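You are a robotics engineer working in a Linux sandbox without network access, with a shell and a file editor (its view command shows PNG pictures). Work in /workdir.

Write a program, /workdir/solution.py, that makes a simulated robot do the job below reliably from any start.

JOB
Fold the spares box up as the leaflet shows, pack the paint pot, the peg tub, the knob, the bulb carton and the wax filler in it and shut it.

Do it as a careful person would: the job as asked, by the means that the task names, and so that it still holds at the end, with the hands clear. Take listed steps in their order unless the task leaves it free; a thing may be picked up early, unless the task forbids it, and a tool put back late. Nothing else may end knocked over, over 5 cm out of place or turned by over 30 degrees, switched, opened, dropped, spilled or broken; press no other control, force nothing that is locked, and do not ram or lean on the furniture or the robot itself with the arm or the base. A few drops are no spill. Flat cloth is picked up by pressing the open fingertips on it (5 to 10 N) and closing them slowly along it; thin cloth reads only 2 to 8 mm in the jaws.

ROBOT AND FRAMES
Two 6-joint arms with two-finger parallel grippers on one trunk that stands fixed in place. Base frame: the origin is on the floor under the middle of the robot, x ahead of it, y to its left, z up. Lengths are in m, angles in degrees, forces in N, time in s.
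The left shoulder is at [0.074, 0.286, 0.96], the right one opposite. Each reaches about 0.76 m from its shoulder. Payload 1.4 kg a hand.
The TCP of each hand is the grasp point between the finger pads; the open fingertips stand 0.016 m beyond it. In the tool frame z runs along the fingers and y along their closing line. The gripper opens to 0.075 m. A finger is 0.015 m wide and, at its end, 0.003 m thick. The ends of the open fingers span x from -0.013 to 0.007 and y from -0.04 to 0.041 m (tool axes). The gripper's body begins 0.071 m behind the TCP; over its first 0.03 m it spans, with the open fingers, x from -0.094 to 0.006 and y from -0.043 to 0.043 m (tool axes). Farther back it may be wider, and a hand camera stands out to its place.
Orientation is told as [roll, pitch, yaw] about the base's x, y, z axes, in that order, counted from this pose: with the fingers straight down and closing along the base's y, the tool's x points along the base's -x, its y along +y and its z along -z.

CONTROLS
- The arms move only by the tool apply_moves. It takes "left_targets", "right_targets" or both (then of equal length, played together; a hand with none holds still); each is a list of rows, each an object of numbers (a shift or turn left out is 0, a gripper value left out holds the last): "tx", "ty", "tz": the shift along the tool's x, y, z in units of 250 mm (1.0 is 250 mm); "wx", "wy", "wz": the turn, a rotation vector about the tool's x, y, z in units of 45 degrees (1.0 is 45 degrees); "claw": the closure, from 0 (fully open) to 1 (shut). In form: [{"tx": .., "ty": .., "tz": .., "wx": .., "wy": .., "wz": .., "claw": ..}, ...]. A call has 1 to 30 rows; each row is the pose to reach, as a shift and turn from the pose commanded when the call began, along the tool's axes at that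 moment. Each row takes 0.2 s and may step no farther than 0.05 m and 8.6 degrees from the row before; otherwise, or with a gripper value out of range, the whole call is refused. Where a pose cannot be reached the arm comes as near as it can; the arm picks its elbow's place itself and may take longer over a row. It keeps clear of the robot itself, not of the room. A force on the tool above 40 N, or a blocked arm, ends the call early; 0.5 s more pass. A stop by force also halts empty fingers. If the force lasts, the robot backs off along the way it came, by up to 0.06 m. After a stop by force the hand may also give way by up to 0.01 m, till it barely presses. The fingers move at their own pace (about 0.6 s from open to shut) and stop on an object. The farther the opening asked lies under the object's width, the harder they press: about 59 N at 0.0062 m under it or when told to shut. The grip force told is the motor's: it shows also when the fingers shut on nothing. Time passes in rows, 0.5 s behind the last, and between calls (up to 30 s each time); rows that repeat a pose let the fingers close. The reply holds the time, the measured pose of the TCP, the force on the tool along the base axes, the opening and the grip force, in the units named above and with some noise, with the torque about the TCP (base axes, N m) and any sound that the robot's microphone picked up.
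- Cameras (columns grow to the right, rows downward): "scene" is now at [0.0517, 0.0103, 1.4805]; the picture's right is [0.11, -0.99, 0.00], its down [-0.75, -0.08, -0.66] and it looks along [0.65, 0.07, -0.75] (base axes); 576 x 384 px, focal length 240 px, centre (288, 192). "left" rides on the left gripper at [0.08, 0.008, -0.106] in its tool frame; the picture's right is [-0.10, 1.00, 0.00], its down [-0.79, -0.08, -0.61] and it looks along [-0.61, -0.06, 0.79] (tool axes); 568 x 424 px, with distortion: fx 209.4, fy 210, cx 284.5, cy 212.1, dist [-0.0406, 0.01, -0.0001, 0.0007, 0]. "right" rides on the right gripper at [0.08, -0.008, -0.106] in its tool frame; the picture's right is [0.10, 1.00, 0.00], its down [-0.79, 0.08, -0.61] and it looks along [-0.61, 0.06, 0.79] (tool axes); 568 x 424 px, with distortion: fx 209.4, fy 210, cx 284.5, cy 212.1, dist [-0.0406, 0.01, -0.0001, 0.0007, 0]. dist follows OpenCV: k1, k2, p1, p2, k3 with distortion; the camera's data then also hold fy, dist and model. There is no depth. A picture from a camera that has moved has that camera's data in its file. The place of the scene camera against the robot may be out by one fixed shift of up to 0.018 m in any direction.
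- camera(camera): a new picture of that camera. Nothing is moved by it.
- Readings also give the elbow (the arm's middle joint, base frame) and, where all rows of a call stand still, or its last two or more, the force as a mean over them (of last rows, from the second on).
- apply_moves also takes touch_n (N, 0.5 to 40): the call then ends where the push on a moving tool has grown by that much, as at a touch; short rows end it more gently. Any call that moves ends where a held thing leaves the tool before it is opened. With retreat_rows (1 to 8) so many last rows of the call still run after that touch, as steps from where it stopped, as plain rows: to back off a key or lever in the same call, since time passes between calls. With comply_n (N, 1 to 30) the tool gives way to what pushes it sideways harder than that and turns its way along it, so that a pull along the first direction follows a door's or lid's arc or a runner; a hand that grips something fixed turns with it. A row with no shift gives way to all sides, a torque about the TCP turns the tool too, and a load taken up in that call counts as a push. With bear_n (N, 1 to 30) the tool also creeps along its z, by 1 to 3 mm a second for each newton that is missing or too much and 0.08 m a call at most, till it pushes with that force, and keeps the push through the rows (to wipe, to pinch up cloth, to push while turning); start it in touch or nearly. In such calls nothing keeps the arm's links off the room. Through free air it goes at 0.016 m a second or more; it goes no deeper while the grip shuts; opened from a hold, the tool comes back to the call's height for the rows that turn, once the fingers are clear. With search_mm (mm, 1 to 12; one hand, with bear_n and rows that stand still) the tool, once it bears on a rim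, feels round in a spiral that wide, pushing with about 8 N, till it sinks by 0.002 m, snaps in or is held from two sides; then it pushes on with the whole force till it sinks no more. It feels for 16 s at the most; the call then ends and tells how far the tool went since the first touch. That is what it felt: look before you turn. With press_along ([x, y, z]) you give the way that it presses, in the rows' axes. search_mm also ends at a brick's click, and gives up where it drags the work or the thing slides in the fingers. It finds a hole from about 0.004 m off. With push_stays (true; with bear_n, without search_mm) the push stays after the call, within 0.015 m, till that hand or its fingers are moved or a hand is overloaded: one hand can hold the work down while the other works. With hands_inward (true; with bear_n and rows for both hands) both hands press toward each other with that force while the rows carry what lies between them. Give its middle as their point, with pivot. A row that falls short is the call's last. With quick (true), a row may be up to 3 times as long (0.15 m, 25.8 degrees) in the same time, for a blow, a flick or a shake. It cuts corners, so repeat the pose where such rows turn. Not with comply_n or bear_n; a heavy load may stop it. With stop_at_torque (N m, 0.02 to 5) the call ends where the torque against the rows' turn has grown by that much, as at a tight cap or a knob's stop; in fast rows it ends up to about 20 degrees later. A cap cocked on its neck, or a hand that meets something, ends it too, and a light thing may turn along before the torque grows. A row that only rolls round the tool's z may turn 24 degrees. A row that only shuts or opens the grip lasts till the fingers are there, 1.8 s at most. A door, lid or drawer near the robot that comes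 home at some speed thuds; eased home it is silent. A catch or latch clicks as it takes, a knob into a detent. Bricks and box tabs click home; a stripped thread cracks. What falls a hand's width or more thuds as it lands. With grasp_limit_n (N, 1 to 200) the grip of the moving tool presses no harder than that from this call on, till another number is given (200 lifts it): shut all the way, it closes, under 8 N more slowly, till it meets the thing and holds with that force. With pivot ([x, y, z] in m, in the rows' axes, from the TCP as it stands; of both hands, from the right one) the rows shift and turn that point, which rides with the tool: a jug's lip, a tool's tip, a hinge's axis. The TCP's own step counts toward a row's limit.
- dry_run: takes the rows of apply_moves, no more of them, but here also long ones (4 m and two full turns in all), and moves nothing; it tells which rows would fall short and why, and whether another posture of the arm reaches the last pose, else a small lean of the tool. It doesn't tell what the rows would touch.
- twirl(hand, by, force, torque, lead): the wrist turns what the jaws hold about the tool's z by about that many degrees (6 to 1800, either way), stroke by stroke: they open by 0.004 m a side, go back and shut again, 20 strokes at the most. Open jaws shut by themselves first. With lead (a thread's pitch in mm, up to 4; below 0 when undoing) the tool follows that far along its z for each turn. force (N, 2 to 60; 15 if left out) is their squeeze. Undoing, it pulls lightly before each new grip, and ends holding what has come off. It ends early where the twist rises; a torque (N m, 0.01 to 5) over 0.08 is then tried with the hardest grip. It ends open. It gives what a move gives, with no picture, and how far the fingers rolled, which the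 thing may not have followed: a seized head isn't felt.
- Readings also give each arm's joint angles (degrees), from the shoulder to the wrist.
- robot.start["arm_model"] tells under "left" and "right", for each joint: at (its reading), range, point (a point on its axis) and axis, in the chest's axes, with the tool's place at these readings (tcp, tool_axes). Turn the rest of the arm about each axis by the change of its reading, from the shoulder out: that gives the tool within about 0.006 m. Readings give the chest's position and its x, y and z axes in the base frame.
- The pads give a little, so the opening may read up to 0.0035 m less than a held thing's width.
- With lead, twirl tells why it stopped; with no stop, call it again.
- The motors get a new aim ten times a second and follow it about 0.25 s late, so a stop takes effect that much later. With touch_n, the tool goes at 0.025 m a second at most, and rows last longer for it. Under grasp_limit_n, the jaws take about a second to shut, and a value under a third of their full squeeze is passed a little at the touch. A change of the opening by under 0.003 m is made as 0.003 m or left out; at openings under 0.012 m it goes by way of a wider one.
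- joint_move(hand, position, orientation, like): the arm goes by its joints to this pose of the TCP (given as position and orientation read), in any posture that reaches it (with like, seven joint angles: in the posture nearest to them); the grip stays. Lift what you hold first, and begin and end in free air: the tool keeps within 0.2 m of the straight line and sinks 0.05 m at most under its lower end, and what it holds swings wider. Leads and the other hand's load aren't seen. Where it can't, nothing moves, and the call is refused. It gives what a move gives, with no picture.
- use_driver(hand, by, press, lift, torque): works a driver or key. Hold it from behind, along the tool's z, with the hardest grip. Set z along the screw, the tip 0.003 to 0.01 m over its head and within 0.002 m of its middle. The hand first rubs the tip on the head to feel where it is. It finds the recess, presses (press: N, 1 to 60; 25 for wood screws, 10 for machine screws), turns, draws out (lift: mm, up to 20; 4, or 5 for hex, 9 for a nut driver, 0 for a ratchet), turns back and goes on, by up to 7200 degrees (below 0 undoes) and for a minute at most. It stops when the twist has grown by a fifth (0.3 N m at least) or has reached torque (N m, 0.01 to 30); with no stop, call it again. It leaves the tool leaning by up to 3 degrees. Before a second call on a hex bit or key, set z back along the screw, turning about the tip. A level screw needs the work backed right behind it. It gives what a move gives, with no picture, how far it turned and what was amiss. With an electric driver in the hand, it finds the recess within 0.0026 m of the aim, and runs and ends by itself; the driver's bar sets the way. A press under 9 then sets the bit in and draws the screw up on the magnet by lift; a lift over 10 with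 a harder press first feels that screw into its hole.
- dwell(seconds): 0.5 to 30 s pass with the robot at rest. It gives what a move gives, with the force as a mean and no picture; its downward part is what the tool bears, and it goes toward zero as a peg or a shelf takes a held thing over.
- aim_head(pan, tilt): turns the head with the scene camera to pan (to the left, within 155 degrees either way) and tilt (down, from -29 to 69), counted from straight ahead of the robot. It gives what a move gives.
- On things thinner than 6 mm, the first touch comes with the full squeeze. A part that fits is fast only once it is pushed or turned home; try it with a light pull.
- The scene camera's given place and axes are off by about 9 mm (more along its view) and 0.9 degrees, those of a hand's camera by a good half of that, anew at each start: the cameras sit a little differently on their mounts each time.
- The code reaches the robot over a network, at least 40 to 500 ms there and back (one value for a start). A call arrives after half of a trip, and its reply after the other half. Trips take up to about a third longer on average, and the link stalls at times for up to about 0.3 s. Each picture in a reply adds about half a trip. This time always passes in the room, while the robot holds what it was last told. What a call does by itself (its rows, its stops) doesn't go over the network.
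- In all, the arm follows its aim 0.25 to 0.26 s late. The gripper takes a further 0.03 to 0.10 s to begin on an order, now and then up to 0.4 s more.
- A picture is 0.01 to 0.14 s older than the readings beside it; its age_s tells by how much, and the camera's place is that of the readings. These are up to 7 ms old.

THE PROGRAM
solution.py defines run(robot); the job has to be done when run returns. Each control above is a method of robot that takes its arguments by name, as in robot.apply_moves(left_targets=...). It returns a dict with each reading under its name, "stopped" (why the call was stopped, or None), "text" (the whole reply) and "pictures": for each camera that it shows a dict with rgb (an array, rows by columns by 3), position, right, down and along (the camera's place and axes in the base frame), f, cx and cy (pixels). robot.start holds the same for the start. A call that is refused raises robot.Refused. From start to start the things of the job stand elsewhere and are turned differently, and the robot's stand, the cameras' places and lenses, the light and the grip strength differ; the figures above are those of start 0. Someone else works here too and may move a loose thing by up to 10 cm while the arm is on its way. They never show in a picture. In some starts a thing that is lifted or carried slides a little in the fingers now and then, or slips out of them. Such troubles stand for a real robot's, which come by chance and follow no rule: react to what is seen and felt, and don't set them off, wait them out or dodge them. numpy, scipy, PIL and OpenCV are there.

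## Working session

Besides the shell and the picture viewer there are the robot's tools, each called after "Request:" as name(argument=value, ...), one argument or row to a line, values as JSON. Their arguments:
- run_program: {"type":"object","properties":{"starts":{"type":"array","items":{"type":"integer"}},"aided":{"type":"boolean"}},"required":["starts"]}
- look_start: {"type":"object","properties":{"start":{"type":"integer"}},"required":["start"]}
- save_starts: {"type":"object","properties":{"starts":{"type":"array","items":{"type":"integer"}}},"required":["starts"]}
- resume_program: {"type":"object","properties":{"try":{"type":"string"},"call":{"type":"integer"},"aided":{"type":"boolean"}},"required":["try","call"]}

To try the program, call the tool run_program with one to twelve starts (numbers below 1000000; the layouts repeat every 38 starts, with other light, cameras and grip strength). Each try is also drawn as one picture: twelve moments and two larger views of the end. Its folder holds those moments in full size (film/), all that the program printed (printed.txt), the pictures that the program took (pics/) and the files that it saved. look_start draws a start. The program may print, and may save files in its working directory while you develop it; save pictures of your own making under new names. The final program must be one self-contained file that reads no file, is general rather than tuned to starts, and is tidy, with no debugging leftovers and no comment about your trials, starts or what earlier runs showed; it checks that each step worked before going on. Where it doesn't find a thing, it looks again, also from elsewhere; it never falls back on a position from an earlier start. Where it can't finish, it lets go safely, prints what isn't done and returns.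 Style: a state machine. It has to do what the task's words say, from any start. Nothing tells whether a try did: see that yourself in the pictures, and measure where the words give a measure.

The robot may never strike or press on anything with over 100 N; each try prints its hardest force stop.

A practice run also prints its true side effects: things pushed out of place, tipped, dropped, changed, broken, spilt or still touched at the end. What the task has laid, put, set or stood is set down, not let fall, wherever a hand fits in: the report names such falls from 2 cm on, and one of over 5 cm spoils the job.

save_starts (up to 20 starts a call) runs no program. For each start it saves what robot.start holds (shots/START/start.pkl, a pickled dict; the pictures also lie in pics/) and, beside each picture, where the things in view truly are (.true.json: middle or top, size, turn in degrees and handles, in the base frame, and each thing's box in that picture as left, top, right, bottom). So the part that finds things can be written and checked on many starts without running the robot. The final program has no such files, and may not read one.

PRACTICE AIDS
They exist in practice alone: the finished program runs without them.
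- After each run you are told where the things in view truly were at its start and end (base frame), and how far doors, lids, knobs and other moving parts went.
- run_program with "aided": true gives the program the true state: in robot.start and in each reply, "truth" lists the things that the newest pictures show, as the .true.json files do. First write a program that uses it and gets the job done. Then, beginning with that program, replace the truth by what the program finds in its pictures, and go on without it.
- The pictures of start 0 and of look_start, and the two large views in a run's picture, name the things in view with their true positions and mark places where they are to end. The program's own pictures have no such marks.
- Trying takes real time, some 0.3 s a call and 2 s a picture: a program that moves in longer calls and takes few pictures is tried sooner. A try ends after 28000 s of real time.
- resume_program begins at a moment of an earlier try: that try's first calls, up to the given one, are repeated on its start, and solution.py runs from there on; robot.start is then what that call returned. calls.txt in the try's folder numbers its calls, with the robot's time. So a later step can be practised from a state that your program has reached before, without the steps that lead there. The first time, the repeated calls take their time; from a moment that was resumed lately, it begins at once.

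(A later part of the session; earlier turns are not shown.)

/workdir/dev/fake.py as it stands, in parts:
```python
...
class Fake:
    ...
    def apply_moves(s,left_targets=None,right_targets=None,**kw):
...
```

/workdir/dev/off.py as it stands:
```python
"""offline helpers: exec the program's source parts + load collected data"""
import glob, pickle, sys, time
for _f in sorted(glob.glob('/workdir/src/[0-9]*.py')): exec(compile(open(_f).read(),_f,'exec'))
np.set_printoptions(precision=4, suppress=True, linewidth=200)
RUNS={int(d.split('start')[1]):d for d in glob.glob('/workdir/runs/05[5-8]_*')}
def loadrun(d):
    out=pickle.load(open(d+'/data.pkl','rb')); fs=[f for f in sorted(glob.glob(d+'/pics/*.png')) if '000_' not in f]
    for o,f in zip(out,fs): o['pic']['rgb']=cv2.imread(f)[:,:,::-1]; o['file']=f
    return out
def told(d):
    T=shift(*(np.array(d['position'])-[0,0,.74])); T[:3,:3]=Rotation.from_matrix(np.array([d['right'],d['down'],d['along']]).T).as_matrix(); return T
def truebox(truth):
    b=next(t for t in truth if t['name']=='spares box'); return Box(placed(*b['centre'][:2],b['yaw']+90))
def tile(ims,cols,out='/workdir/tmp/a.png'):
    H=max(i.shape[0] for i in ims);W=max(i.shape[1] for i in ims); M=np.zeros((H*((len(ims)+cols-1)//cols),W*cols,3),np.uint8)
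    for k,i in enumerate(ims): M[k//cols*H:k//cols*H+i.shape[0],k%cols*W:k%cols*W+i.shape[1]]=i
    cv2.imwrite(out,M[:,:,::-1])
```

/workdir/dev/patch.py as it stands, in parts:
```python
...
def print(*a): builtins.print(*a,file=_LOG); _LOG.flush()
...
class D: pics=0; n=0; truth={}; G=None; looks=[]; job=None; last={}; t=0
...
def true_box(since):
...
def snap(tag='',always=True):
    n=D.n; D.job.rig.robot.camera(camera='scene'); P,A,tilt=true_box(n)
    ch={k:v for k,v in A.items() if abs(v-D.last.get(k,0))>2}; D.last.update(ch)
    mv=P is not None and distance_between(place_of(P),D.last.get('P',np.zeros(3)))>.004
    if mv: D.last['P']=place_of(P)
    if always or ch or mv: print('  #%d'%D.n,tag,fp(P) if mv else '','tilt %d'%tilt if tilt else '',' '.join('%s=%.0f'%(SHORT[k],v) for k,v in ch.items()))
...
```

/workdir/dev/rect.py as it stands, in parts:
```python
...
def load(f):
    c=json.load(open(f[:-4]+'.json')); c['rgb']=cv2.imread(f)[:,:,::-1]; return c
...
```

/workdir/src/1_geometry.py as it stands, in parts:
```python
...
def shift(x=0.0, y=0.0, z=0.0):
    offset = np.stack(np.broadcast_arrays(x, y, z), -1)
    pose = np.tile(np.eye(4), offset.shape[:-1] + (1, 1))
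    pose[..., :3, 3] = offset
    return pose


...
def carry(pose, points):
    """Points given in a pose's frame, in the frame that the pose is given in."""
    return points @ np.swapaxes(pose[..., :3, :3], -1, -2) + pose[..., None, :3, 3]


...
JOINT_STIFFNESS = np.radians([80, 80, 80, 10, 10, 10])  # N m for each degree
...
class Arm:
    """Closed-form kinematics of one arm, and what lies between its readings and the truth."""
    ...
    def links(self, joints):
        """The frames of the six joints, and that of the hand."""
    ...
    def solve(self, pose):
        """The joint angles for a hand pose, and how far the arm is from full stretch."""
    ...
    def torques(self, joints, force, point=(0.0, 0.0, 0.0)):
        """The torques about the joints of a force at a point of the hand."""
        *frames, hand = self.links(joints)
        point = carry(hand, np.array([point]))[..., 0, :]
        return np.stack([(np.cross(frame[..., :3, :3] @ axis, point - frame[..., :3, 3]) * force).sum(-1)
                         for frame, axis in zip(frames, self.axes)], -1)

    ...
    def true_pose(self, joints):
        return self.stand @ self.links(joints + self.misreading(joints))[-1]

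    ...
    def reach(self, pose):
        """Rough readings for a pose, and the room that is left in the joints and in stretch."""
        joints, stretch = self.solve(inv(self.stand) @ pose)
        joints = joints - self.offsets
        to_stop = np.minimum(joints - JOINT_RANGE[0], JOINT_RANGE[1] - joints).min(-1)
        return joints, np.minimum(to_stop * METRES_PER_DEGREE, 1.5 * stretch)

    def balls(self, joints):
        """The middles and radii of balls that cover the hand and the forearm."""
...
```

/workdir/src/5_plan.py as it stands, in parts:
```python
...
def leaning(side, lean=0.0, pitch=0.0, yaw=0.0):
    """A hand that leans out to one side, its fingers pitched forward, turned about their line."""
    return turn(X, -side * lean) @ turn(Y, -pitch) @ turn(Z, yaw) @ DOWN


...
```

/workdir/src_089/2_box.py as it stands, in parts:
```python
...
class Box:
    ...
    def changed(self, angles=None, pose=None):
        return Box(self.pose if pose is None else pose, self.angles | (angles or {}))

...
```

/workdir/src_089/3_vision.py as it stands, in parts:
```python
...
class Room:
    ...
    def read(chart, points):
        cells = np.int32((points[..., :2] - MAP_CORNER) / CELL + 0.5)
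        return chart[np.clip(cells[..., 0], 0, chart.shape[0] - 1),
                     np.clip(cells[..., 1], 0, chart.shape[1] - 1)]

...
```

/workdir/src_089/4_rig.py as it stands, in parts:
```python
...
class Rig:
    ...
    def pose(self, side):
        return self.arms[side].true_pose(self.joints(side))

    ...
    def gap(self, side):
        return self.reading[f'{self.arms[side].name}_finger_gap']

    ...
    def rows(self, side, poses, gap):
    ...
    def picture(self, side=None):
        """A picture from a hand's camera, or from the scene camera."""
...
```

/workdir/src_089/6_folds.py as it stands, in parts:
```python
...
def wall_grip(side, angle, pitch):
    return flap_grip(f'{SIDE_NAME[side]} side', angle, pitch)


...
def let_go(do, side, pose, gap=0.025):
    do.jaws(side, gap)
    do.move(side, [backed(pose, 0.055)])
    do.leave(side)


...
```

```bash
cd /workdir && cat dev/build; sed -n 1,200p dev/patch.py | cut -c1-220; ls runs/089_start43 | head -40 | tr '\n' ' '
```

```text
#!/usr/bin/env python3
"""dev/build [final] [key=value ...] [resume=RUN:CALL] [exp=file]"""
import sys,glob,base64
src=''.join(open(f).read() for f in sorted(glob.glob('/workdir/src/[0-9]*.py')))
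if sys.argv[1:]!=['final']:
    opt={k:(int(v) if v.lstrip('-').isdigit() else v) for k,v in (a.split('=') for a in sys.argv[1:])}; st=''
    if 'resume' in opt:
        r,c=opt['resume'].split(':'); d=sorted(glob.glob('/workdir/runs/%s*'%r))[0]; c=int(c); import pickle,zlib
        f=max((int(f.split('_')[-1][:-4]),f) for f in glob.glob(d+'/state_*.pkl') if int(f.split('_')[-1][:-4])<=c)[1]; S=pickle.loads(zlib.decompress(open(f,'rb').read()))
        for n,side,C,*_ in pickle.load(open(d+'/moves.pkl','rb')):
            if S['n']<n<=c: S['rig']['commanded'][side]=C
        S['n']=c; st=base64.b64encode(zlib.compress(pickle.dumps(S))).decode(); print(f,S['state'])
    src+='\nOPT=%r\n'%opt+open('/workdir/dev/patch.py').read()+(open(opt['exp']).read() if 'exp' in opt else '')+'\nSTATE=%r\n'%st
compile(src,'s','exec'); open('/workdir/solution.py','w').write(src)
# ======================= DEV PATCH =======================
import builtins, pickle, time, base64, zlib, traceback
_LOG=open('log.txt','w')
def print(*a): builtins.print(*a,file=_LOG); _LOG.flush()
SHORT={'left side':'LS','right side':'RS','left front ear':'LFE','right front ear':'RFE','left back ear':'LBE','right back ear':'RBE','front wall':'FW','wall top':'WT','inner wall':'IW','back wall':'BW','lid':'LID','lid 
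class D: pics=0; n=0; truth={}; G=None; looks=[]; job=None; last={}; t=0
class Proxy:
    def __init__(s,r): s._r=r; s.start=r.start; s.Refused=r.Refused
    def __getattr__(s,k):
        f=getattr(s._r,k)
        def g(**kw):
            D.n+=1; r=f(**kw); D.t=r.get('t',D.t)
            if k=='camera':
                for t in r.get('truth') or []: D.truth[t['name']]=dict(t,call=D.n)
                D.pics+=1; open('piclist.txt','a').write('%d %s\n'%(D.n,kw['camera']))
            else:
                x=[l for l in r['text'].split('\n') if l.strip() and not l.startswith(('left_','right_','chest','head','t:','left joints','right joints','stopped in','stops so far'))]
                if r.get('stopped') or x: print('  #%d'%D.n,k,r.get('stopped') or '',' / '.join(x)[:260])
            return r
        return g
def true_box(since):
    T={k:v for k,v in D.truth.items() if v['call']>since}
    if 'spares box' not in T: return None,{},0
    b=T['spares box']; A=[(0,0)]; B=[b['centre'][:2]]
    for n,p in (('left side',(0,.1065)),('right side',(0,-.1065)),('front wall',(-.0766,0)),('back wall',(.0766,0))):
        if 'spares box '+n in T: A.append(p); B.append(T['spares box '+n]['pivot'][:2])
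    A,B=np.array(A),np.array(B); yaw=b['yaw']+90
    if len(A)>2 and b['tilt']<3:
        a,c=A-A.mean(0),B-B.mean(0); yaw=np.degrees(np.arctan2((a[:,0]*c[:,1]-a[:,1]*c[:,0]).sum(),(a*c).sum()))
    P=placed(0,0,yaw); P[:2,3]=B.mean(0)-P[:2,:2]@A.mean(0)
    return (P if D.G is None else D.G@P),{k[11:]:v['now'] for k,v in T.items() if 'now' in v},b['tilt']
def fp(p): return '(%.3f %.3f %.1f)'%tuple(place_of(p))
def snap(tag='',always=True):
    n=D.n; D.job.rig.robot.camera(camera='scene'); P,A,tilt=true_box(n)
    ch={k:v for k,v in A.items() if abs(v-D.last.get(k,0))>2}; D.last.update(ch)
    mv=P is not None and distance_between(place_of(P),D.last.get('P',np.zeros(3)))>.004
    if mv: D.last['P']=place_of(P)
    if always or ch or mv: print('  #%d'%D.n,tag,fp(P) if mv else '','tilt %d'%tilt if tilt else '',' '.join('%s=%.0f'%(SHORT[k],v) for k,v in ch.items()))
_pic=Rig.picture
def picture(self,side=None):
    p=_pic(self,side); p.call=D.n; p.index=D.pics-1; p.side=side; return p
Rig.picture=picture
def watch(name):
    f=getattr(Performer,name)
    def g(self,*a,**k):
        before=self.box; n=D.n; pics=[]; op=self.rig.picture; err=None; t0=time.process_time()
        self.rig.picture=lambda side=None:(pics.append(op(side)),pics[-1])[1]
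        try: out=f(self,*a,**k)
        except Setback as e: err=e; out=None
        finally: del self.rig.picture
        if not pics:
            if err: raise err
            return out
        P,A,tilt=true_box(pics[0].call-1)
        D.looks.append(dict(kind=name,args=a,before=(before.pose,before.angles),after=(self.box.pose,self.box.angles),truth=(P,A,tilt),hands={s:(self.rig.pose(s),self.rig.gap(s),self.rig.joints(s)) for s in (1,-1)},
            pics=[dict(call=p.call,index=p.index,side=p.side,pose=p.pose,colours=p.colours,f=p.focal[0],fy=p.focal[1],cx=p.centre[0],cy=p.centre[1],dist=p.distortion) for p in pics]))
        pickle.dump(D.looks,open('looks.pkl','wb'))
        if P is None: print(' %s #%d'%(name,D.n),fp(self.box.pose),' '.join('%s=%.0f'%(SHORT[k],v) for k,v in self.box.angles.items() if k!='floor' and abs(v-before.angles[k])>3),err or '')
        else:
            d=(place_of(self.box.pose)-place_of(P))*[1e3,1e3,1]
            if name=='inspect' or err or abs(d).max()>3 or any(abs(self.box.angles[k]-v)>5 for k,v in A.items()): print(' %s #%d'%(name,D.n),fp(P),'err %.0f %.0f %.1f'%tuple(d),'tilt %d'%tilt if tilt else '',' '.join('%s
            D.last.update(A); D.last['P']=place_of(P)
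            if OPT.get('truth'):
                self.box=Box(P if OPT['truth']>1 or err or abs(d).max()>6 else self.box.pose,before.angles|A); err=None
        if err: raise err
        return out
    setattr(Performer,name,g)
watch('look'); watch('inspect')
def trace(name):
    f=getattr(Performer,name)
    def g(self,side,*a,**k):
        try: return f(self,side,*a,**k)
        finally:
            if OPT.get('snap') and (OPT['snap']==1 or any(w==D.job.task or w in D.job.task for w in OPT['snap'].split(','))):
                r=self.rig; e=(inv(self.box.pose)@r.pose(side))[:3,3]-(inv(self.box.pose)@r.aim(side))[:3,3]; fr=traceback.extract_stack()[-2]
                snap('%s %s:%d %s lag%s g%.0f F%s'%(name,fr.name[:10],fr.lineno%100,'LR'[side<0],np.int32(np.round(e*1e3)),r.gap(side)*1e3,np.int32(r.reading[r.arms[side].name+'_contact_force'])),norm(e)>.008 and name=='
    setattr(Performer,name,g)
for _n in ('move','grip','push','jaws'): trace(_n)
_send=Rig.send; D.moves=[]
def send(self,paths,gap=None,**k):
    out=_send(self,paths,gap,**k)
    for side in paths: n=self.arms[side].name; D.moves.append((D.n,side,self.commanded[side],self.read_pose(side),self.reading[n+'_contact_force'],self.reading[n+'_ft_torque']))
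    return out
Rig.send=send
def save_state(job,state):
    r=job.rig; S=dict(state=state,n=D.n,G=D.G,rig={k:v for k,v in r.__dict__.items() if k not in('robot','reading','arms','picture')},arms={s:a.__dict__ for s,a in r.arms.items()},room=job.room.__dict__,box=(job.do.box.p
        job={k:v for k,v in job.__dict__.items() if k not in('rig','room','planner','do','packer')},packed=job.packer.packed,last=job.packer.last_known)
    open('state_%03d.pkl'%D.n,'wb').write(zlib.compress(pickle.dumps(S)))
def stage(name):
    f=getattr(Job,name)
    def g(self):
        if name in('position','inspect','fold') or name.startswith(('pack','shut','pick')): save_state(self,name)
        if name in ('fold',): print('== %s #%d t=%.0f'%(self.task,D.n,D.t),fp(self.do.box.pose),*(self.style or {}).values())
        elif name not in('inspect','position'): print('== %s #%d t=%.0f'%(name,D.n,D.t))
        if name=='position' and OPT.get('until') in self.due: return None
        out=f(self)
        if name=='fold' and OPT.get('once'): self.do.inspect(); return None
        if name=='survey':
            P=true_box(0)[0]
            if P is not None: D.G=None; D.G=self.do.box.pose@inv(true_box(0)[0]); print('gauge',fp(D.G))
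        return out
    g.__name__=name; setattr(Job,name,g)
for _n in [k for k,v in vars(Job).items() if callable(v) and v.__code__.co_argcount==1]: stage(_n)
_find=Packer.find
def find(self,name,pictures,*a):
    ok=_find(self,name,pictures,*a); t=D.truth.get(name); hand=pictures[0].side
    if t and t['call']>=pictures[0].call and ok and D.G is not None:
        c=carry(D.G,np.array([t['centre']])-[0,0,.74+SPARES[name].height/2])[0]; P=self.where(name); d=(P[:3,3]-c)*1e3
        y=wrap(place_of(P)[2]-t['yaw']-place_of(D.G)[2],180)*(not SPARES[name].round)
        if len(pictures)>1 or norm(d)>18: print('  find',name,len(pictures),hand,'err %.0f %.0f %.0f, %.0f'%(*d,y),'tilt %d'%t['tilt'] if t['tilt'] else '')
    elif not ok and (hand or t and t['call']>=pictures[0].call): print('  not seen',name,len(pictures),hand,'#%d'%D.n)
    return ok
Packer.find=find
_tr=Packer.transfer
def transfer(self,name,plan):
    v=plan.hold[:3,2]; print('  %s %s room %.0f worth %.0f head %d tilt %.0f %.0f'%(name,'LR'[plan.side<0],plan.room*1e3,plan.worth*1e3,plan.heading,*np.degrees(np.arcsin(v[:2]))),fp(self.where(name)),'->',fp(inv(self.do
Packer.transfer=transfer
_ch=Planner.best_place
def best_place(self,step,styles,box):
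    r=_ch(self,step,styles,box)
    print('  choose',*getattr(step,'keywords',{}).values(),'room %.0f'%(r[0]*1e3),'(%.3f %.3f %.0f)'%tuple(r[1]),*(r[2] or {}).values())
    return r
Planner.best_place=best_place
MOST_SETBACKS=OPT.get('setbacks',MOST_SETBACKS)
def run(robot):
    try:
        if STATE:
            S=pickle.loads(zlib.decompress(base64.b64decode(STATE))); job=D.job=Job.__new__(Job); r=job.rig=Rig.__new__(Rig); r.robot=Proxy(robot); r.sounds=''; r.__dict__.update(S['rig']); r.arms={s:Arm(s) for s in (1,-
            for s in r.arms: r.arms[s].__dict__.update(S['arms'][s])
            D.G=S['G']; D.n=S['n']; r.wait(.5); job.room=Room.__new__(Room); job.room.__dict__=S['room']; job.planner=Planner(r,job.room); job.do=Performer(r,job.planner,Box(*S['box'])); job.__dict__.update(S['job']); jo
            job.packer=Packer(job.do); job.packer.packed=S.get('packed',{}); job.packer.last_known=S['last']
            if not isinstance(job.room.spares,dict): job.room.spares={n:shift(*c[:2],.012) for n,c in zip(SPARES,job.room.spares)}
            if 'experiment' in globals(): save_state(job,S['state']); return experiment(job,job.do,r)
            job.run(getattr(job,OPT.get('state',S['state'])))
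        else:
            job=D.job=Job(Proxy(robot)); job.run(job.survey)
    except Exception: print(traceback.format_exc()[-1500:])
    finally: pickle.dump(D.moves,open('moves.pkl','wb')); print('END #%d t=%.0f cpu=%.0f'%(D.n,D.t,time.process_time()))
calls.txt film film.png log.txt looks.pkl moves.pkl piclist.txt pics printed.txt solution.py state_041.pkl state_048.pkl state_087.pkl state_094.pkl state_1040.pkl state_1047.pkl state_1056.pkl state_1063.pkl state_1110.pkl state_1117.pkl state_112.pkl state_1124.pkl state_119.pkl state_128.pkl state_135.pkl state_153.pkl state_160.pkl state_181.pkl state_188.pkl state_208.pkl state_215.pkl state_235.pkl state_242.pkl state_251.pkl state_258.pkl state_278.pkl state_285.pkl state_294.pkl state_301.pkl state_321.pkl 
```

```bash
cd /workdir && cat > tmp/x3.py <<'E'
def experiment(job,do,r):
    snap('now'); r.picture(1); r.picture(-1)
    for k,v in D.truth.items():
        if 'now' in v: print(k,round(v['now']))
    P=true_box(0)[0]; print('tips',np.int32((inv(P)@r.pose(-1))[:3,3]*1e3),np.int32((inv(P)@r.pose(1))[:3,3]*1e3),r.gap(-1))
    do.box=do.box.changed(pose=P)
    let_go(do,1,wall_grip(1,90,0))
    do.reach(1,shift(-0.06,0.12,0.1)@leaning(1,35,0),0.075); r.picture(1); snap('then')
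E
dev/build resume=089_start43:395 exp=tmp/x3.py
```

```text
/workdir/runs/089_start43/state_362.pkl fold
```

Request:
resume_program(
  try="089_start43",
  call=395,
  aided=true,
)

```text
start 43: the program ran to its end; ended at 927 s after 10 calls; force stops 0; side effects: spares inner is still touched; picture: runs/090_start43/film.png
truly, at the start (base frame, m): spares box middle [0.411, 0.16, 0.741], turned -59.0 degrees; paint pot middle [0.542, -0.094, 0.77], turned 60.0 degrees; spares box inside top [0.412, 0.161, 0.743], turned -59.0 degrees; peg tub middle [0.603, -0.033, 0.765], turned 60.0 degrees; knob middle [0.617, -0.138, 0.766], turned 60.0 degrees; bulb carton middle [0.684, -0.082, 0.768], turned 68.0 degrees; wax filler middle [0.716, -0.172, 0.762], turned 55.0 degrees; spares box front wall middle [0.325, 0.108, 0.741], turned to -0.0 degrees (shut 90.0, open 0.0); spares box wall top middle [0.302, 0.094, 0.741], turned to -0.0 degrees (shut 90.0, open 0.0); spares box inner wall middle [0.28, 0.08, 0.741], turned to 0.0 degrees (shut 90.0, open 0.0); spares box left front ear middle [0.256, 0.218, 0.741], turned to -0.0 degrees (shut 90.0, open 0.0); spares box right front ear middle [0.391, -0.004, 0.741], turned to -0.0 degrees (shut 90.0, open 0.0); spares box left side middle [0.343, 0.271, 0.741], turned to 0.0 degrees (shut 90.0, open 0.0); spares box right side middle [0.478, 0.049, 0.741], turned to 0.0 degrees (shut 90.0, open 0.0); spares box back wall middle [0.496, 0.212, 0.741], turned to -0.0 degrees (shut 90.0, open 0.0); spares box left back ear middle [0.428, 0.323, 0.741], turned to 0.0 degrees (shut 90.0, open 0.0)
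truly, at the end (base frame, m): spares box middle [0.411, 0.146, 0.741], turned -57.0 degrees; spares box inside top [0.412, 0.147, 0.743], turned -57.0 degrees; peg tub middle [0.603, -0.033, 0.765], turned 60.0 degrees; knob middle [0.617, -0.138, 0.766], turned 60.0 degrees; bulb carton middle [0.684, -0.082, 0.768], turned 68.0 degrees; wax filler middle [0.716, -0.172, 0.762], turned 55.0 degrees; spares box wall top middle [0.347, 0.105, 0.788], turned to 94.5 degrees (shut 90.0, open 0.0); spares box right front ear middle [0.395, 0.044, 0.764], turned to 98.6 degrees (shut 90.0, open 0.0); spares box inner wall middle [0.369, 0.119, 0.783], turned to 11.4 degrees (shut 90.0, open 0.0); spares box front wall middle [0.345, 0.103, 0.765], turned to 86.2 degrees (shut 90.0, open 0.0); spares box right side middle [0.469, 0.058, 0.765], turned to 91.7 degrees (shut 90.0, open 0.0); spares box left front ear middle [0.307, 0.171, 0.765], turned to 89.3 degrees (shut 90.0, open 0.0); spares box left side middle [0.352, 0.236, 0.765], turned to 89.5 degrees (shut 90.0, open 0.0); spares box right back ear middle [0.519, 0.122, 0.764], turned to 82.1 degrees (shut 90.0, open 0.0); spares box left back ear middle [0.431, 0.256, 0.765], turned to 81.3 degrees (shut 90.0, open 0.0); spares box back wall middle [0.494, 0.201, 0.744], turned to 5.0 degrees (shut 90.0, open 0.0)
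truly, parts that move: spares box front wall turns from 90 (shut) to 0 (open) degrees: -0 at the start, -0 to 91 on the way, 86.2 at the end; spares box wall top turns from 90 (shut) to 0 (open) degrees: -0 at the start, -0 to 94.5 on the way, 94.5 at the end; spares box inner wall turns from 90 (shut) to 0 (open) degrees: 0 at the start, 0 to 12.8 on the way, 11.4 at the end; spares box left front ear turns from 90 (shut) to 0 (open) degrees: -0 at the start, -2 to 139.2 on the way, 89.3 at the end; spares box right front ear turns from 90 (shut) to 0 (open) degrees: -0 at the start, -1.3 to 139.4 on the way, 98.6 at the end; spares box left side turns from 90 (shut) to 0 (open) degrees: 0 at the start, 0 to 135.8 on the way, 89.5 at the end; spares box right side turns from 90 (shut) to 0 (open) degrees: 0 at the start, 0 to 135 on the way, 91.7 at the end; spares box back wall turns from 90 (shut) to 0 (open) degrees: -0 at the start, -0.7 to 21.6 on the way, 5 at the end
```

```bash
cd /workdir && dev/lg 090; dev/pic 090 396-410 -c 2 -s 1
```

```text
--- runs/090_start43
  #397 now (0.424 0.153 34.2)  LS=90 WT=93 IW=11 RFE=101 FW=86 LFE=89 LBE=81 RS=92 BW=5
spares box left side 90
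spares box wall top 93
spares box inner wall 11
spares box right front ear 101
spares box front wall 86
spares box left front ear 89
spares box left back ear 81
spares box right side 92
spares box back wall 5
spares box right back ear 82
tips [-69 -36  38] [  0 104  22] 0.0498
  #405 then   RFE=99 RBE=82
END #405 t=926 cpu=1
```

View /workdir/tmp/a.png

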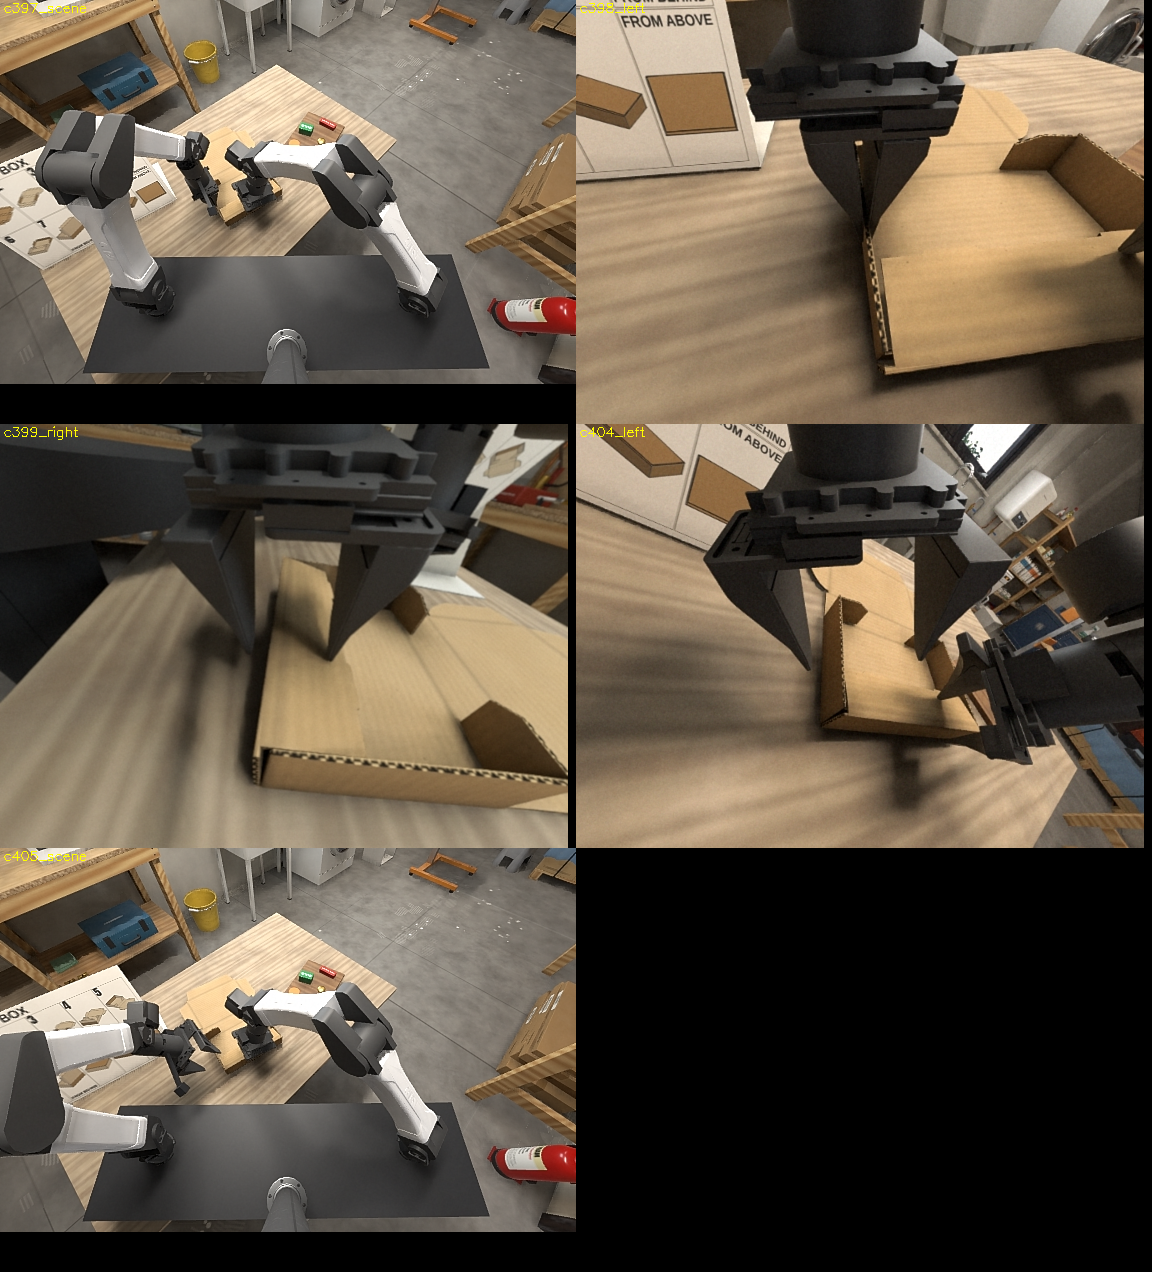

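```bash
cd /workdir && cat > tmp/a3.py <<'E'
import sys,pickle,glob,zlib
exec(open('dev/off.py').read())
# force from joint deflection, box frame
for run,lo,hi in [(a.split(':')[0],*map(int,a.split(':')[1].split('-'))) for a in sys.argv[1:]]:
    d=glob.glob('runs/'+run)[0]; M=pickle.load(open(d+'/moves.pkl','rb')); L=pickle.load(open(d+'/looks.pkl','rb')) if glob.glob(d+'/looks.pkl') else []
    f=max((int(f.split('_')[-1][:-4]),f) for f in glob.glob(d+'/state_*.pkl') if int(f.split('_')[-1][:-4])<=lo)[1]
    S=pickle.loads(zlib.decompress(open(f,'rb').read())); arms={s:Arm(s) for s in (1,-1)}
    for s in arms: arms[s].__dict__.update(S['arms'][s])
    out=run+': '
    for n,side,cmd,rd,F,T in M:
        if lo<=n<=hi:
            l=[l for l in L if l['pics'][0]['call']<=n]; B=inv(l[-1]['after'][0] if l else S['box'][0]); a=arms[side]; q=a.solve(rd)[0]; P=B@a.true_pose(q)
            dq=a.solve(cmd)[0]-q; J=np.stack([a.torques(q,e) for e in np.eye(3)],1)/JOINT_STIFFNESS[:,None]
            f=B[:3,:3]@np.linalg.lstsq(J,dq,rcond=None)[0]
            out+='%d%s %d,%d,%d F%.0f,%.0f,%.0f | '%(n,'LR'[side<0],*np.round(P[:3,3]*1e3),*f)
    print(out)
E
python3 tmp/a3.py 089_start43:376-395 089_start41:540-558 089_start62:350-367; for s in 40 50 53 61 64 74; do n=$(grep -h "== inner wall" runs/089_start$s/log.txt | head -1 | sed 's/.*#\([0-9]*\).*/\1/'); python3 tmp/a3.py 089_start$s:$((n+15))-$((n+34)); done
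```

```text
089_start43: 376R -56,-42,82 F4,1,-3 | 377R -54,-43,81 F5,1,-5 | 378R -50,-43,79 F5,1,-4 | 379R -46,-43,76 F4,0,-4 | 380R -61,-41,73 F0,0,-3 | 381R -59,-41,71 F1,0,-4 | 382R -59,-40,69 F0,0,-4 | 383R -58,-40,68 F0,0,-5 | 384R -55,-39,58 F-1,0,-5 | 385R -55,-39,56 F-1,0,-5 | 386R -57,-39,56 F-2,-0,-5 | 387R -60,-40,56 F-2,-0,-5 | 388R -59,-39,46 F-2,0,-6 | 389R -59,-40,44 F-2,0,-6 | 390R -59,-40,42 F-2,0,-6 | 391R -59,-40,42 F-2,0,-6 | 392R -59,-40,39 F-1,1,-9 | 393R -58,-40,39 F-0,1,-10 | 394R -58,-40,39 F-0,1,-10 | 395R -58,-40,39 F-0,1,-10 | 
089_start41: 540R -55,-41,80 F3,0,-3 | 541R -52,-41,79 F3,0,-3 | 542R -49,-41,78 F3,0,-3 | 543R -62,-38,74 F0,-0,-3 | 544R -60,-40,70 F-0,-0,-3 | 545R -59,-38,67 F-0,-0,-3 | 546R -60,-38,67 F-1,-0,-3 | 547R -57,-39,58 F-1,-0,-4 | 548R -57,-38,56 F-2,-1,-4 | 549R -58,-39,56 F-2,-1,-3 | 550R -62,-40,56 F-2,-1,-4 | 551R -63,-40,46 F-2,-1,-5 | 552R -63,-40,44 F-2,-1,-5 | 553R -64,-42,43 F-2,-1,-5 | 554R -65,-40,42 F-2,-1,-5 | 555R -63,-39,39 F-1,-0,-8 | 556R -63,-40,37 F-1,-0,-10 | 557R -63,-41,36 F-1,-0,-9 | 558R -63,-40,36 F-1,-0,-9 | 
089_start62: 350R -53,-40,81 F4,1,-5 | 351R -49,-40,80 F5,1,-5 | 352R -44,-40,77 F4,1,-4 | 353R -64,-39,74 F1,0,-3 | 354R -63,-39,72 F1,1,-5 | 355R -62,-38,71 F1,1,-6 | 356R -60,-38,66 F0,1,-5 | 357R -57,-38,58 F-0,1,-6 | 358R -56,-37,53 F-1,1,-5 | 359R -58,-37,52 F-1,1,-4 | 360R -62,-37,54 F-1,1,-4 | 361R -62,-37,46 F-1,1,-5 | 362R -63,-37,42 F-2,1,-5 | 363R -63,-37,42 F-2,0,-4 | 364R -66,-37,42 F-2,0,-4 | 365R -66,-37,37 F-1,1,-7 | 366R -68,-37,31 F-2,0,-7 | 367R -68,-37,30 F-2,0,-7 | 
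089_start40: 356R -52,-44,81 F5,1,-5 | 357R -49,-44,79 F5,1,-5 | 358R -46,-43,78 F5,1,-5 | 359R -63,-41,74 F1,1,-3 | 360R -62,-41,73 F1,1,-5 | 361R -60,-41,69 F1,2,-6 | 362R -60,-40,67 F1,2,-7 | 363R -56,-40,57 F0,2,-7 | 364R -56,-39,53 F-1,2,-6 | 365R -57,-38,52 F-1,2,-4 | 366R -60,-37,52 F-2,1,-3 | 367R -61,-37,44 F-2,1,-4 | 368R -63,-37,43 F-2,1,-4 | 369R -64,-37,42 F-2,1,-4 | 370R -64,-37,41 F-2,1,-4 | 371R -65,-37,38 F-2,2,-7 | 372R -65,-37,37 F-1,2,-9 | 373R -65,-37,36 F-1,3,-11 | 374R -65,-37,36 F-1,2,-11 | 375L 4,109,21 F-0,0,-0 | 
089_start50: 606R -51,-41,82 F4,0,-5 | 607R -46,-42,78 F4,0,-4 | 608R -61,-41,74 F1,0,-3 | 609R -58,-41,70 F1,0,-4 | 610R -58,-40,70 F0,0,-5 | 611R -57,-40,68 F-0,-0,-5 | 612R -54,-39,59 F-1,-0,-5 | 613R -54,-39,57 F-1,-0,-5 | 614R -55,-40,56 F-2,-0,-5 | 615R -56,-40,55 F-2,-0,-5 | 616R -54,-40,45 F-2,-0,-6 | 617R -55,-41,44 F-2,-0,-6 | 618R -56,-40,42 F-2,-0,-6 | 619R -57,-41,41 F-2,-0,-6 | 620R -56,-40,38 F-1,-0,-9 | 621R -56,-40,38 F-0,-0,-9 | 622R -56,-41,38 F-0,-0,-9 | 623R -56,-41,38 F-0,-0,-9 | 624L 4,106,20 F-0,0,-0 | 625L 3,106,72 F0,0,2 | 
089_start53: 393R -52,-42,81 F4,0,-5 | 394R -49,-42,79 F5,0,-5 | 395R -45,-42,77 F4,0,-5 | 396R -59,-38,73 F0,0,-3 | 397R -57,-38,69 F-0,0,-3 | 398R -58,-38,68 F-1,0,-4 | 399R -61,-38,67 F-1,1,-4 | 400R -59,-38,60 F-1,1,-6 | 401R -59,-37,57 F-1,1,-6 | 402R -59,-38,54 F-2,0,-5 | 403R -61,-38,54 F-2,0,-4 | 404R -65,-38,45 F-2,0,-5 | 405R -65,-38,44 F-2,0,-6 | 406R -65,-39,43 F-2,0,-6 | 407R -65,-38,40 F-1,1,-10 | 408R -65,-38,35 F-1,1,-11 | 409R -65,-38,35 F-1,1,-11 | 410R -64,-39,34 F-1,1,-11 | 411L 3,106,22 F-0,0,-0 | 412L 1,107,71 F-0,0,2 | 
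089_start61: 774R -53,-42,80 F4,0,-4 | 775R -48,-42,78 F4,1,-4 | 776R -64,-39,75 F1,1,-4 | 777R -62,-40,72 F1,1,-6 | 778R -59,-39,67 F0,1,-6 | 779R -58,-39,64 F-0,1,-5 | 780R -56,-38,57 F-1,1,-6 | 781R -56,-38,54 F-2,1,-5 | 782R -58,-37,54 F-2,1,-4 | 783R -62,-37,54 F-2,1,-4 | 784R -64,-37,46 F-2,1,-5 | 785R -64,-37,43 F-2,1,-5 | 786R -64,-37,43 F-2,1,-5 | 787R -64,-37,42 F-2,1,-5 | 788R -62,-37,38 F-2,1,-9 | 789R -62,-37,36 F-1,2,-11 | 790R -62,-37,35 F-0,2,-13 | 791R -62,-37,35 F-1,2,-13 | 792L 3,106,24 F-0,0,-1 | 793L 1,108,72 F-0,0,1 | 
089_start64: 419R -50,-42,81 F4,1,-4 | 420R -47,-42,80 F4,1,-4 | 421R -43,-42,77 F4,1,-4 | 422R -59,-39,74 F-0,-0,-2 | 423R -57,-40,70 F-0,0,-3 | 424R -56,-40,69 F-0,0,-4 | 425R -56,-39,68 F-1,0,-4 | 426R -54,-39,59 F-1,1,-5 | 427R -53,-39,56 F-2,0,-5 | 428R -55,-39,55 F-2,0,-4 | 429R -56,-39,55 F-2,0,-4 | 430R -56,-39,46 F-2,0,-5 | 431R -57,-39,44 F-2,0,-6 | 432R -57,-39,42 F-2,0,-6 | 433R -57,-39,42 F-2,0,-6 | 434R -57,-39,38 F-1,0,-9 | 435R -57,-39,37 F-1,0,-10 | 436R -57,-40,37 F-1,0,-9 | 437R -57,-40,37 F-1,0,-9 | 438L 3,105,21 F-0,0,-0 | 
089_start74: 491R -56,-40,81 F4,0,-4 | 492R -51,-39,79 F5,0,-4 | 493R -47,-40,77 F4,0,-4 | 494R -64,-40,74 F1,0,-3 | 495R -63,-41,73 F1,0,-5 | 496R -62,-40,70 F1,0,-6 | 497R -60,-40,67 F1,0,-6 | 498R -56,-40,59 F1,-0,-6 | 499R -55,-40,51 F-0,-0,-5 | 500R -55,-41,51 F-1,-0,-3 | 501R -58,-41,54 F-1,-0,-3 | 502R -58,-40,49 F-1,-0,-5 | 503R -59,-41,43 F-2,-0,-5 | 504R -61,-41,42 F-2,-0,-4 | 505R -61,-40,41 F-2,-0,-4 | 506R -62,-40,37 F-1,-0,-7 | 507R -61,-41,36 F-1,-0,-8 | 508R -61,-40,35 F-0,-0,-9 | 509R -61,-41,35 F-0,-0,-9 | 510L 3,105,21 F-0,0,-0 | 
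```

```bash
cd /workdir && cat > tmp/a4.py <<'E'
import sys,pickle,glob,zlib,re
exec(open('dev/off.py').read())
arms={s:Arm(s) for s in (1,-1)}; rows=[]
for d in sorted(glob.glob('runs/0[789]*')):
    try: M=pickle.load(open(d+'/moves.pkl','rb')); log=open(d+'/log.txt').read()
    except Exception: continue
    ev={int(m[1]):(m[2],float(m[3])) for m in re.finditer(r'#(\d+) apply_moves[^\n]*?(left|right) hand out of reach[^\n]*?meet the other arm; short by ([\d.]+)',log)}
    cur={}
    for n,side,cmd,rd,F,T in M:
        cur[side]=(cmd,rd)
        if len(cur)==2 and norm(cur[1][0][:3,3]-cur[-1][0][:3,3])<.33: rows.append((d[5:],n,side,cmd,rd,*cur[-side],ev.get(n)))
pickle.dump(rows,open('tmp/meet.pkl','wb')); print(len(rows),sum(r[-1] is not None for r in rows))
names=['fing']+['b1','b2','b3','b4','body','wrist','stalk','cam']+['elbow','fa1','fa2','fa3']
for d,n,side,cmd,rd,oc,ord_,e in rows:
    if e:
        A=arms[side].balls(arms[side].solve(cmd)[0]); B=arms[-side].balls(arms[-side].solve(oc)[0]); D_=norm(A[0][:,None]-B[0],axis=-1)-A[1][:,None]-B[1]; i,j=np.unravel_index(D_.argmin(),D_.shape)
        print(d,n,'LR'[side<0],e[1],'%.0f'%(D_.min()*1e3),names[i],names[j])
E
python3 tmp/a4.py | awk '{k=$1" "$3" "$6" "$7; if(k!=p)print; p=k}' | head -60
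```

```text
10742 47
079_start1 576 L 0.005 28 b3 fing
079_start36 617 L 0.028 72 fa3 b4
079_start7 641 L 0.008 42 b2 b4
080_start0 331 R 0.005 45 b4 cam
080_start31 343 R 0.008 47 b3 wrist
089_start40 727 L 0.015 87 fing wrist
089_start40 730 R 0.011 86 wrist fing
089_start41 460 L 0.003 38 b4 b2
089_start41 676 R 0.005 40 b3 b1
089_start41 684 L 0.018 39 b1 b3
089_start41 688 L 0.004 47 wrist b3
089_start45 342 L 0.006 46 b4 wrist
089_start45 913 L 0.004 45 b2 b4
089_start71 392 R 0.012 35 b2 cam
```

```bash
cd /workdir && cat > tmp/a5.py <<'E'
import sys,pickle,glob,zlib,re
exec(open('dev/off.py').read())
arms={s:Arm(s) for s in (1,-1)}; rows=pickle.load(open('tmp/meet.pkl','rb'))
names=['fing']+['b1','b2','b3','b4','body','wrist','stalk','cam']+['elbow','fa1','fa2','fa3']
def dist(side,cmd,oc):
    A=arms[side].balls(arms[side].solve(cmd)[0]); B=arms[-side].balls(arms[-side].solve(oc)[0]); return norm(A[0][:,None]-B[0],axis=-1)-A[1][:,None]-B[1]
N=[r for r in rows if r[-1] is None]; Ds=np.array([dist(r[2],r[3],r[5]) for r in N]); Ds=np.minimum(Ds,Ds.transpose(0,2,1))
np.set_printoptions(linewidth=200); print(names); print(np.int32(np.sort(Ds,0)[2]*1e3))
m=Ds.min((1,2)); print([(t,int((m<t/1e3).sum())) for t in (10,20,30,40,50,60)])
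for k in np.argsort(m)[:60:3]:
    i,j=np.unravel_index(Ds[k].argmin(),Ds[k].shape); print(N[k][:3],int(m[k]*1e3),names[i],names[j])
E
python3 tmp/a5.py
```

```text
['fing', 'b1', 'b2', 'b3', 'b4', 'body', 'wrist', 'stalk', 'cam', 'elbow', 'fa1', 'fa2', 'fa3']
[[ 38  38  36  30  36  54  72 105  89 212 179 138  90]
 [ 38  40  56  10  42  40  58  85  66 148 121  94  70]
 [ 36  56  44  40  19  44  55  53  31 139 105  74  61]
 [ 30  10  40  19  35  24  31  39  23 106  81  58  49]
 [ 36  42  19  35  30  30  23  46  16 113  90  53  44]
 [ 54  40  44  24  30  60  51  68  48 109  84  65  63]
 [ 72  58  55  31  23  51  60  77  56  91  78  72  58]
 [105  85  53  39  46  68  77  97  53 155 119  84  61]
 [ 89  66  31  23  16  48  56  53  52 118  82  53  37]
 [212 148 139 106 113 109  91 155 118 255 198 140  78]
 [179 121 105  81  90  84  78 119  82 198 201 138  74]
 [138  94  74  58  53  65  72  84  53 140 138 139  65]
 [ 90  70  61  49  44  63  58  61  37  78  74  65  61]]
[(10, 2), (20, 23), (30, 130), (40, 397), (50, 769), (60, 1068)]
('079_start15', 56, 1) 9 b3 b4
('083_start31', 837, -1) 10 b1 b3
('083_start31', 833, -1) 12 b1 b3
('083_start31', 832, -1) 14 b1 b3
('080_start31', 375, -1) 17 b2 b4
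('079_start3', 318, -1) 18 b2 b4
('089_start64', 1021, -1) 19 b1 b3
('089_start62', 877, -1) 19 b1 b3
('089_start64', 1020, -1) 20 b1 b3
('089_start61', 1301, 1) 21 b2 b4
('083_start19', 1030, 1) 21 b3 cam
('083_start31', 830, -1) 21 b1 b3
('080_start31', 371, 1) 22 b4 wrist
('079_start5', 779, 1) 22 b2 b4
('089_start41', 842, -1) 22 b4 cam
('089_start41', 843, -1) 23 b4 cam
('089_start61', 1300, 1) 23 b2 b4
('080_start31', 369, 1) 24 b4 wrist
('089_start41', 844, -1) 24 b4 cam
('079_start7', 623, -1) 24 b4 cam
```

```bash
cd /workdir && cat > tmp/a6.py <<'E'
import sys,pickle,glob,zlib,re
exec(open('dev/off.py').read())
from scipy.optimize import differential_evolution,minimize
arms={s:Arm(s) for s in (1,-1)}; rows=pickle.load(open('tmp/meet.pkl','rb'))
rows=[r for r in rows if not(r[-1] and r[-1][0][0]!='lr'[r[2]<0]) and not (r[0],r[1]) in (('079_start36',617),('089_start40',727),('089_start40',730))]
def fr(side,c): return np.array(arms[side].links(arms[side].solve(c)[0]))
A=np.array([fr(r[2],r[3]) for r in rows]); B=np.array([fr(-r[2],r[5]) for r in rows]); ev=np.array([r[-1] is not None for r in rows])
def pts(F,k,p): return carry(F[:,k],np.array(p))
def seg(F,a,b,k=6): return pts(F,k,np.linspace(a,b,12))
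def dmin(P,Q): return norm(P[:,:,None]-Q[:,None],axis=-1).min((1,2))
for nm,a,b in (('axis0',[-.044,0,-.18],[0,0,-.016]),('axisb',[-.044,0,-.18],[-.044,0,-.09]),('axisc',[-.044,0,-.18],[-.044,0,-.06]),('tcp',[0,0,-.18],[0,0,-.016]),('x94',[-.094,0,-.1],[0.006,0,-.1]),('p',[-.044,0,-.1],[-.044,0,-.1])):
    d=dmin(seg(A,a,b),seg(B,a,b)); print(nm,np.int32(np.sort(d[ev])[::4]*1e3),np.int32(np.sort(d[~ev])[[0,3,10,30,100,300]]*1e3))
last=None
for r,a,b in zip(rows,A,B):
    if r[-1] and (r[0],r[2])!=last:
        last=r[0],r[2]; T=inv(a[6])@b[6]; print(r[:3],'other in own frame',np.int32(carry(T,np.array([[-.044,0,-.1]]))[0]*1e3),'x',T[:3,0].round(1),'z',T[:3,2].round(1))
E
python3 tmp/a6.py
```

```text
axis0 [ 83 130 131 140 140 140 140 147 148 148 157] [ 72  74  80  86  96 114]
axisb [131 132 132 132 133 136 136 141 141 142 156] [102 103 107 112 121 139]
axisc [105 131 131 132 132 132 132 141 141 141 150] [ 82  93  96 102 110 130]
tcp [103 133 134 142 156 163 163 163 163 164 164] [ 72  74  80  89  98 118]
x94 [ 94  94  94  94  94  94 107 111 138 138 159] [ 65  76  81  88  97 109]
p [140 144 147 147 147 147 153 153 161 161 179] [108 109 115 120 131 151]
('079_start1', 576, 1) other in own frame [-135 -103 -215] x [ 0.6 -0.7  0.4] z [0.5 0.7 0.6]
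('079_start36', 619, 1) other in own frame [-197  -38 -273] x [ 0.1 -1.   0. ] z [0.5 0.1 0.9]
('079_start7', 641, 1) other in own frame [-43 118 -23] x [-0.7 -0.1  0.7] z [ 0.7 -0.1  0.7]
('080_start0', 331, -1) other in own frame [-137  -93  -16] x [0. 1. 0.] z [ 0.2 -0.   1. ]
('080_start31', 343, -1) other in own frame [-136 -107  -22] x [-0.1  1.   0.1] z [ 0.2 -0.1  1. ]
('089_start41', 460, 1) other in own frame [-165   70  -54] x [ 0.1 -0.9  0.3] z [0.1 0.4 0.9]
('089_start41', 676, -1) other in own frame [-162  -87  -55] x [0.1 1.  0.3] z [ 0.1 -0.3  1. ]
('089_start41', 684, 1) other in own frame [  40 -116 -154] x [ 0.1 -1.   0.1] z [0.3 0.1 1. ]
('089_start45', 342, 1) other in own frame [-145   95  -18] x [-0.  -1.   0.1] z [0.1 0.1 1. ]
('089_start71', 392, -1) other in own frame [ -81  156 -166] x [ 0.8 -0.5  0.4] z [-0.4  0.1  0.9]
```

```bash
cd /workdir && grep -n "class Sighting" -A78 src/3_vision.py
```

```text
199:class Sighting:
200-    """The box as it suits some pictures best, starting from a guess that is not far off."""
201-
202-    def __init__(self, guess, pictures, camera_slacks=(OTHER_CAMERA,) * 3, doubt=1.0):
203-        self.pictures = pictures
204-        creases = [1e-3 if guess.is_locked(name) else 8 if guess.angles[name] > 3 else 2
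205-                   for name in BLANK.names[1:]]
206-        reaches = [reach for reach in (0.03, 0.02, 0.012, 0.007) if reach < 0.035 * doubt]
207-        slack = np.r_[np.array([0.02, 0.02, 6]) * doubt, np.array(creases) * np.sqrt(doubt)]
208-        self.box, self.poses, _ = fit_box(guess, pictures, slack, camera_slacks, reaches + [0.004, 0.003])
209-        self.found, self.expected = agreement(self.box, pictures, self.poses)
210-        self.share = self.found.sum() / max(self.expected.sum(), 1)
211-        self.merit = self.found.sum() - 0.45 * self.expected.sum()
212-
213-    def belies(self, chain):
214-        """Whether one of these panels is not seen where it should be."""
215-        panels = [BLANK.names.index(name) for name in chain]
216-        return (self.found < 0.62 * self.expected - 2)[panels].any()
217-
218-    def rescanned(self, chain):
219-        """The best sighting over all the angles that a chain of creases may have."""
220-        def merit(box):
221-            found, expected = agreement(box, self.pictures, self.poses, 0.006 * len(chain)).sum(1)
222-            return found - 0.45 * expected
223-
224-        grid = itertools.product(*(span(0, 110 if len(chain) == 1 else 92, 3 + 5 * len(chain)) for _ in chain))
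225-        guesses = sorted((self.box.changed(dict(zip(chain, angles))) for angles in grid), key=merit)
226-        best = max((Sighting(guess, self.pictures) for guess in guesses[-1 - len(chain):]),
227-                   key=lambda sighting: sighting.merit)
228-        return best if best.merit > self.merit + 5 else self
229-
230-
231-# ---------------------------------------------------------------------------------------------
232-# The table and what stands on it
233-# ---------------------------------------------------------------------------------------------
234-
235-CELL = 0.005
236-MAP_CORNER = np.array([0.0, -0.7])
237-MAP_POINTS = np.stack(np.meshgrid(np.arange(0, 1.0, CELL), np.arange(-0.7, 0.8, CELL), [0.0],
238-                                  indexing='ij'), -1)[:, :, 0]
239-WORK_AREA = (abs(MAP_POINTS[..., 0] - 0.45) < 0.25) & (abs(MAP_POINTS[..., 1]) < 0.42)
240-BOARD_HEIGHT = 0.012
241-
242-
243-def from_above(picture, image, height=0.0):
244-    """An image of this picture as a map of the plane at that height."""
245-    return sample(image, picture.project(MAP_POINTS + height * Z))
246-
247-
248-def distance_to(mask):
249-    """A map of the distance to a region; inside of it, less than zero."""
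250-    outside, inside = (cv2.distanceTransform(np.uint8(part), cv2.DIST_L2, 5) for part in (~mask, mask))
251-    return np.where(mask, 0.5 - inside, outside - 0.5) * CELL
252-
253-
254-def opened(mask, size):
255-    disc = cv2.getStructuringElement(cv2.MORPH_ELLIPSE, (size, size))
256-    return cv2.morphologyEx(mask.astype(np.uint8), cv2.MORPH_OPEN, disc) > 0
257-
258-
259-def largest_part(mask):
260-    count, labels, stats, _ = cv2.connectedComponentsWithStats(mask.astype(np.uint8))
261-    return labels == 1 + stats[1:, 4].argmax() if count > 1 else mask
262-
263-
264-def hull_of(mask):
265-    filled = np.zeros(mask.shape, np.uint8)
266-    if mask.any():
267-        cv2.fillConvexPoly(filled, cv2.convexHull(cv2.findNonZero(mask.astype(np.uint8))), 1)
268-    return filled > 0
269-
270-
271-def search_box(picture, box, ignore, yaws):
272-    """Where on the table the outline of the box, folded as it is, suits the scene picture best."""
273-    card = from_above(picture, picture.cardness) * ~ignore
274-    eye, middle, size = picture.pose[:3, 3], box.pose[:2, 3], 80
275-    found = []
276-    for yaw in yaws:
277-        shape = np.zeros((2 * size + 1, 2 * size + 1), np.uint8)
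```

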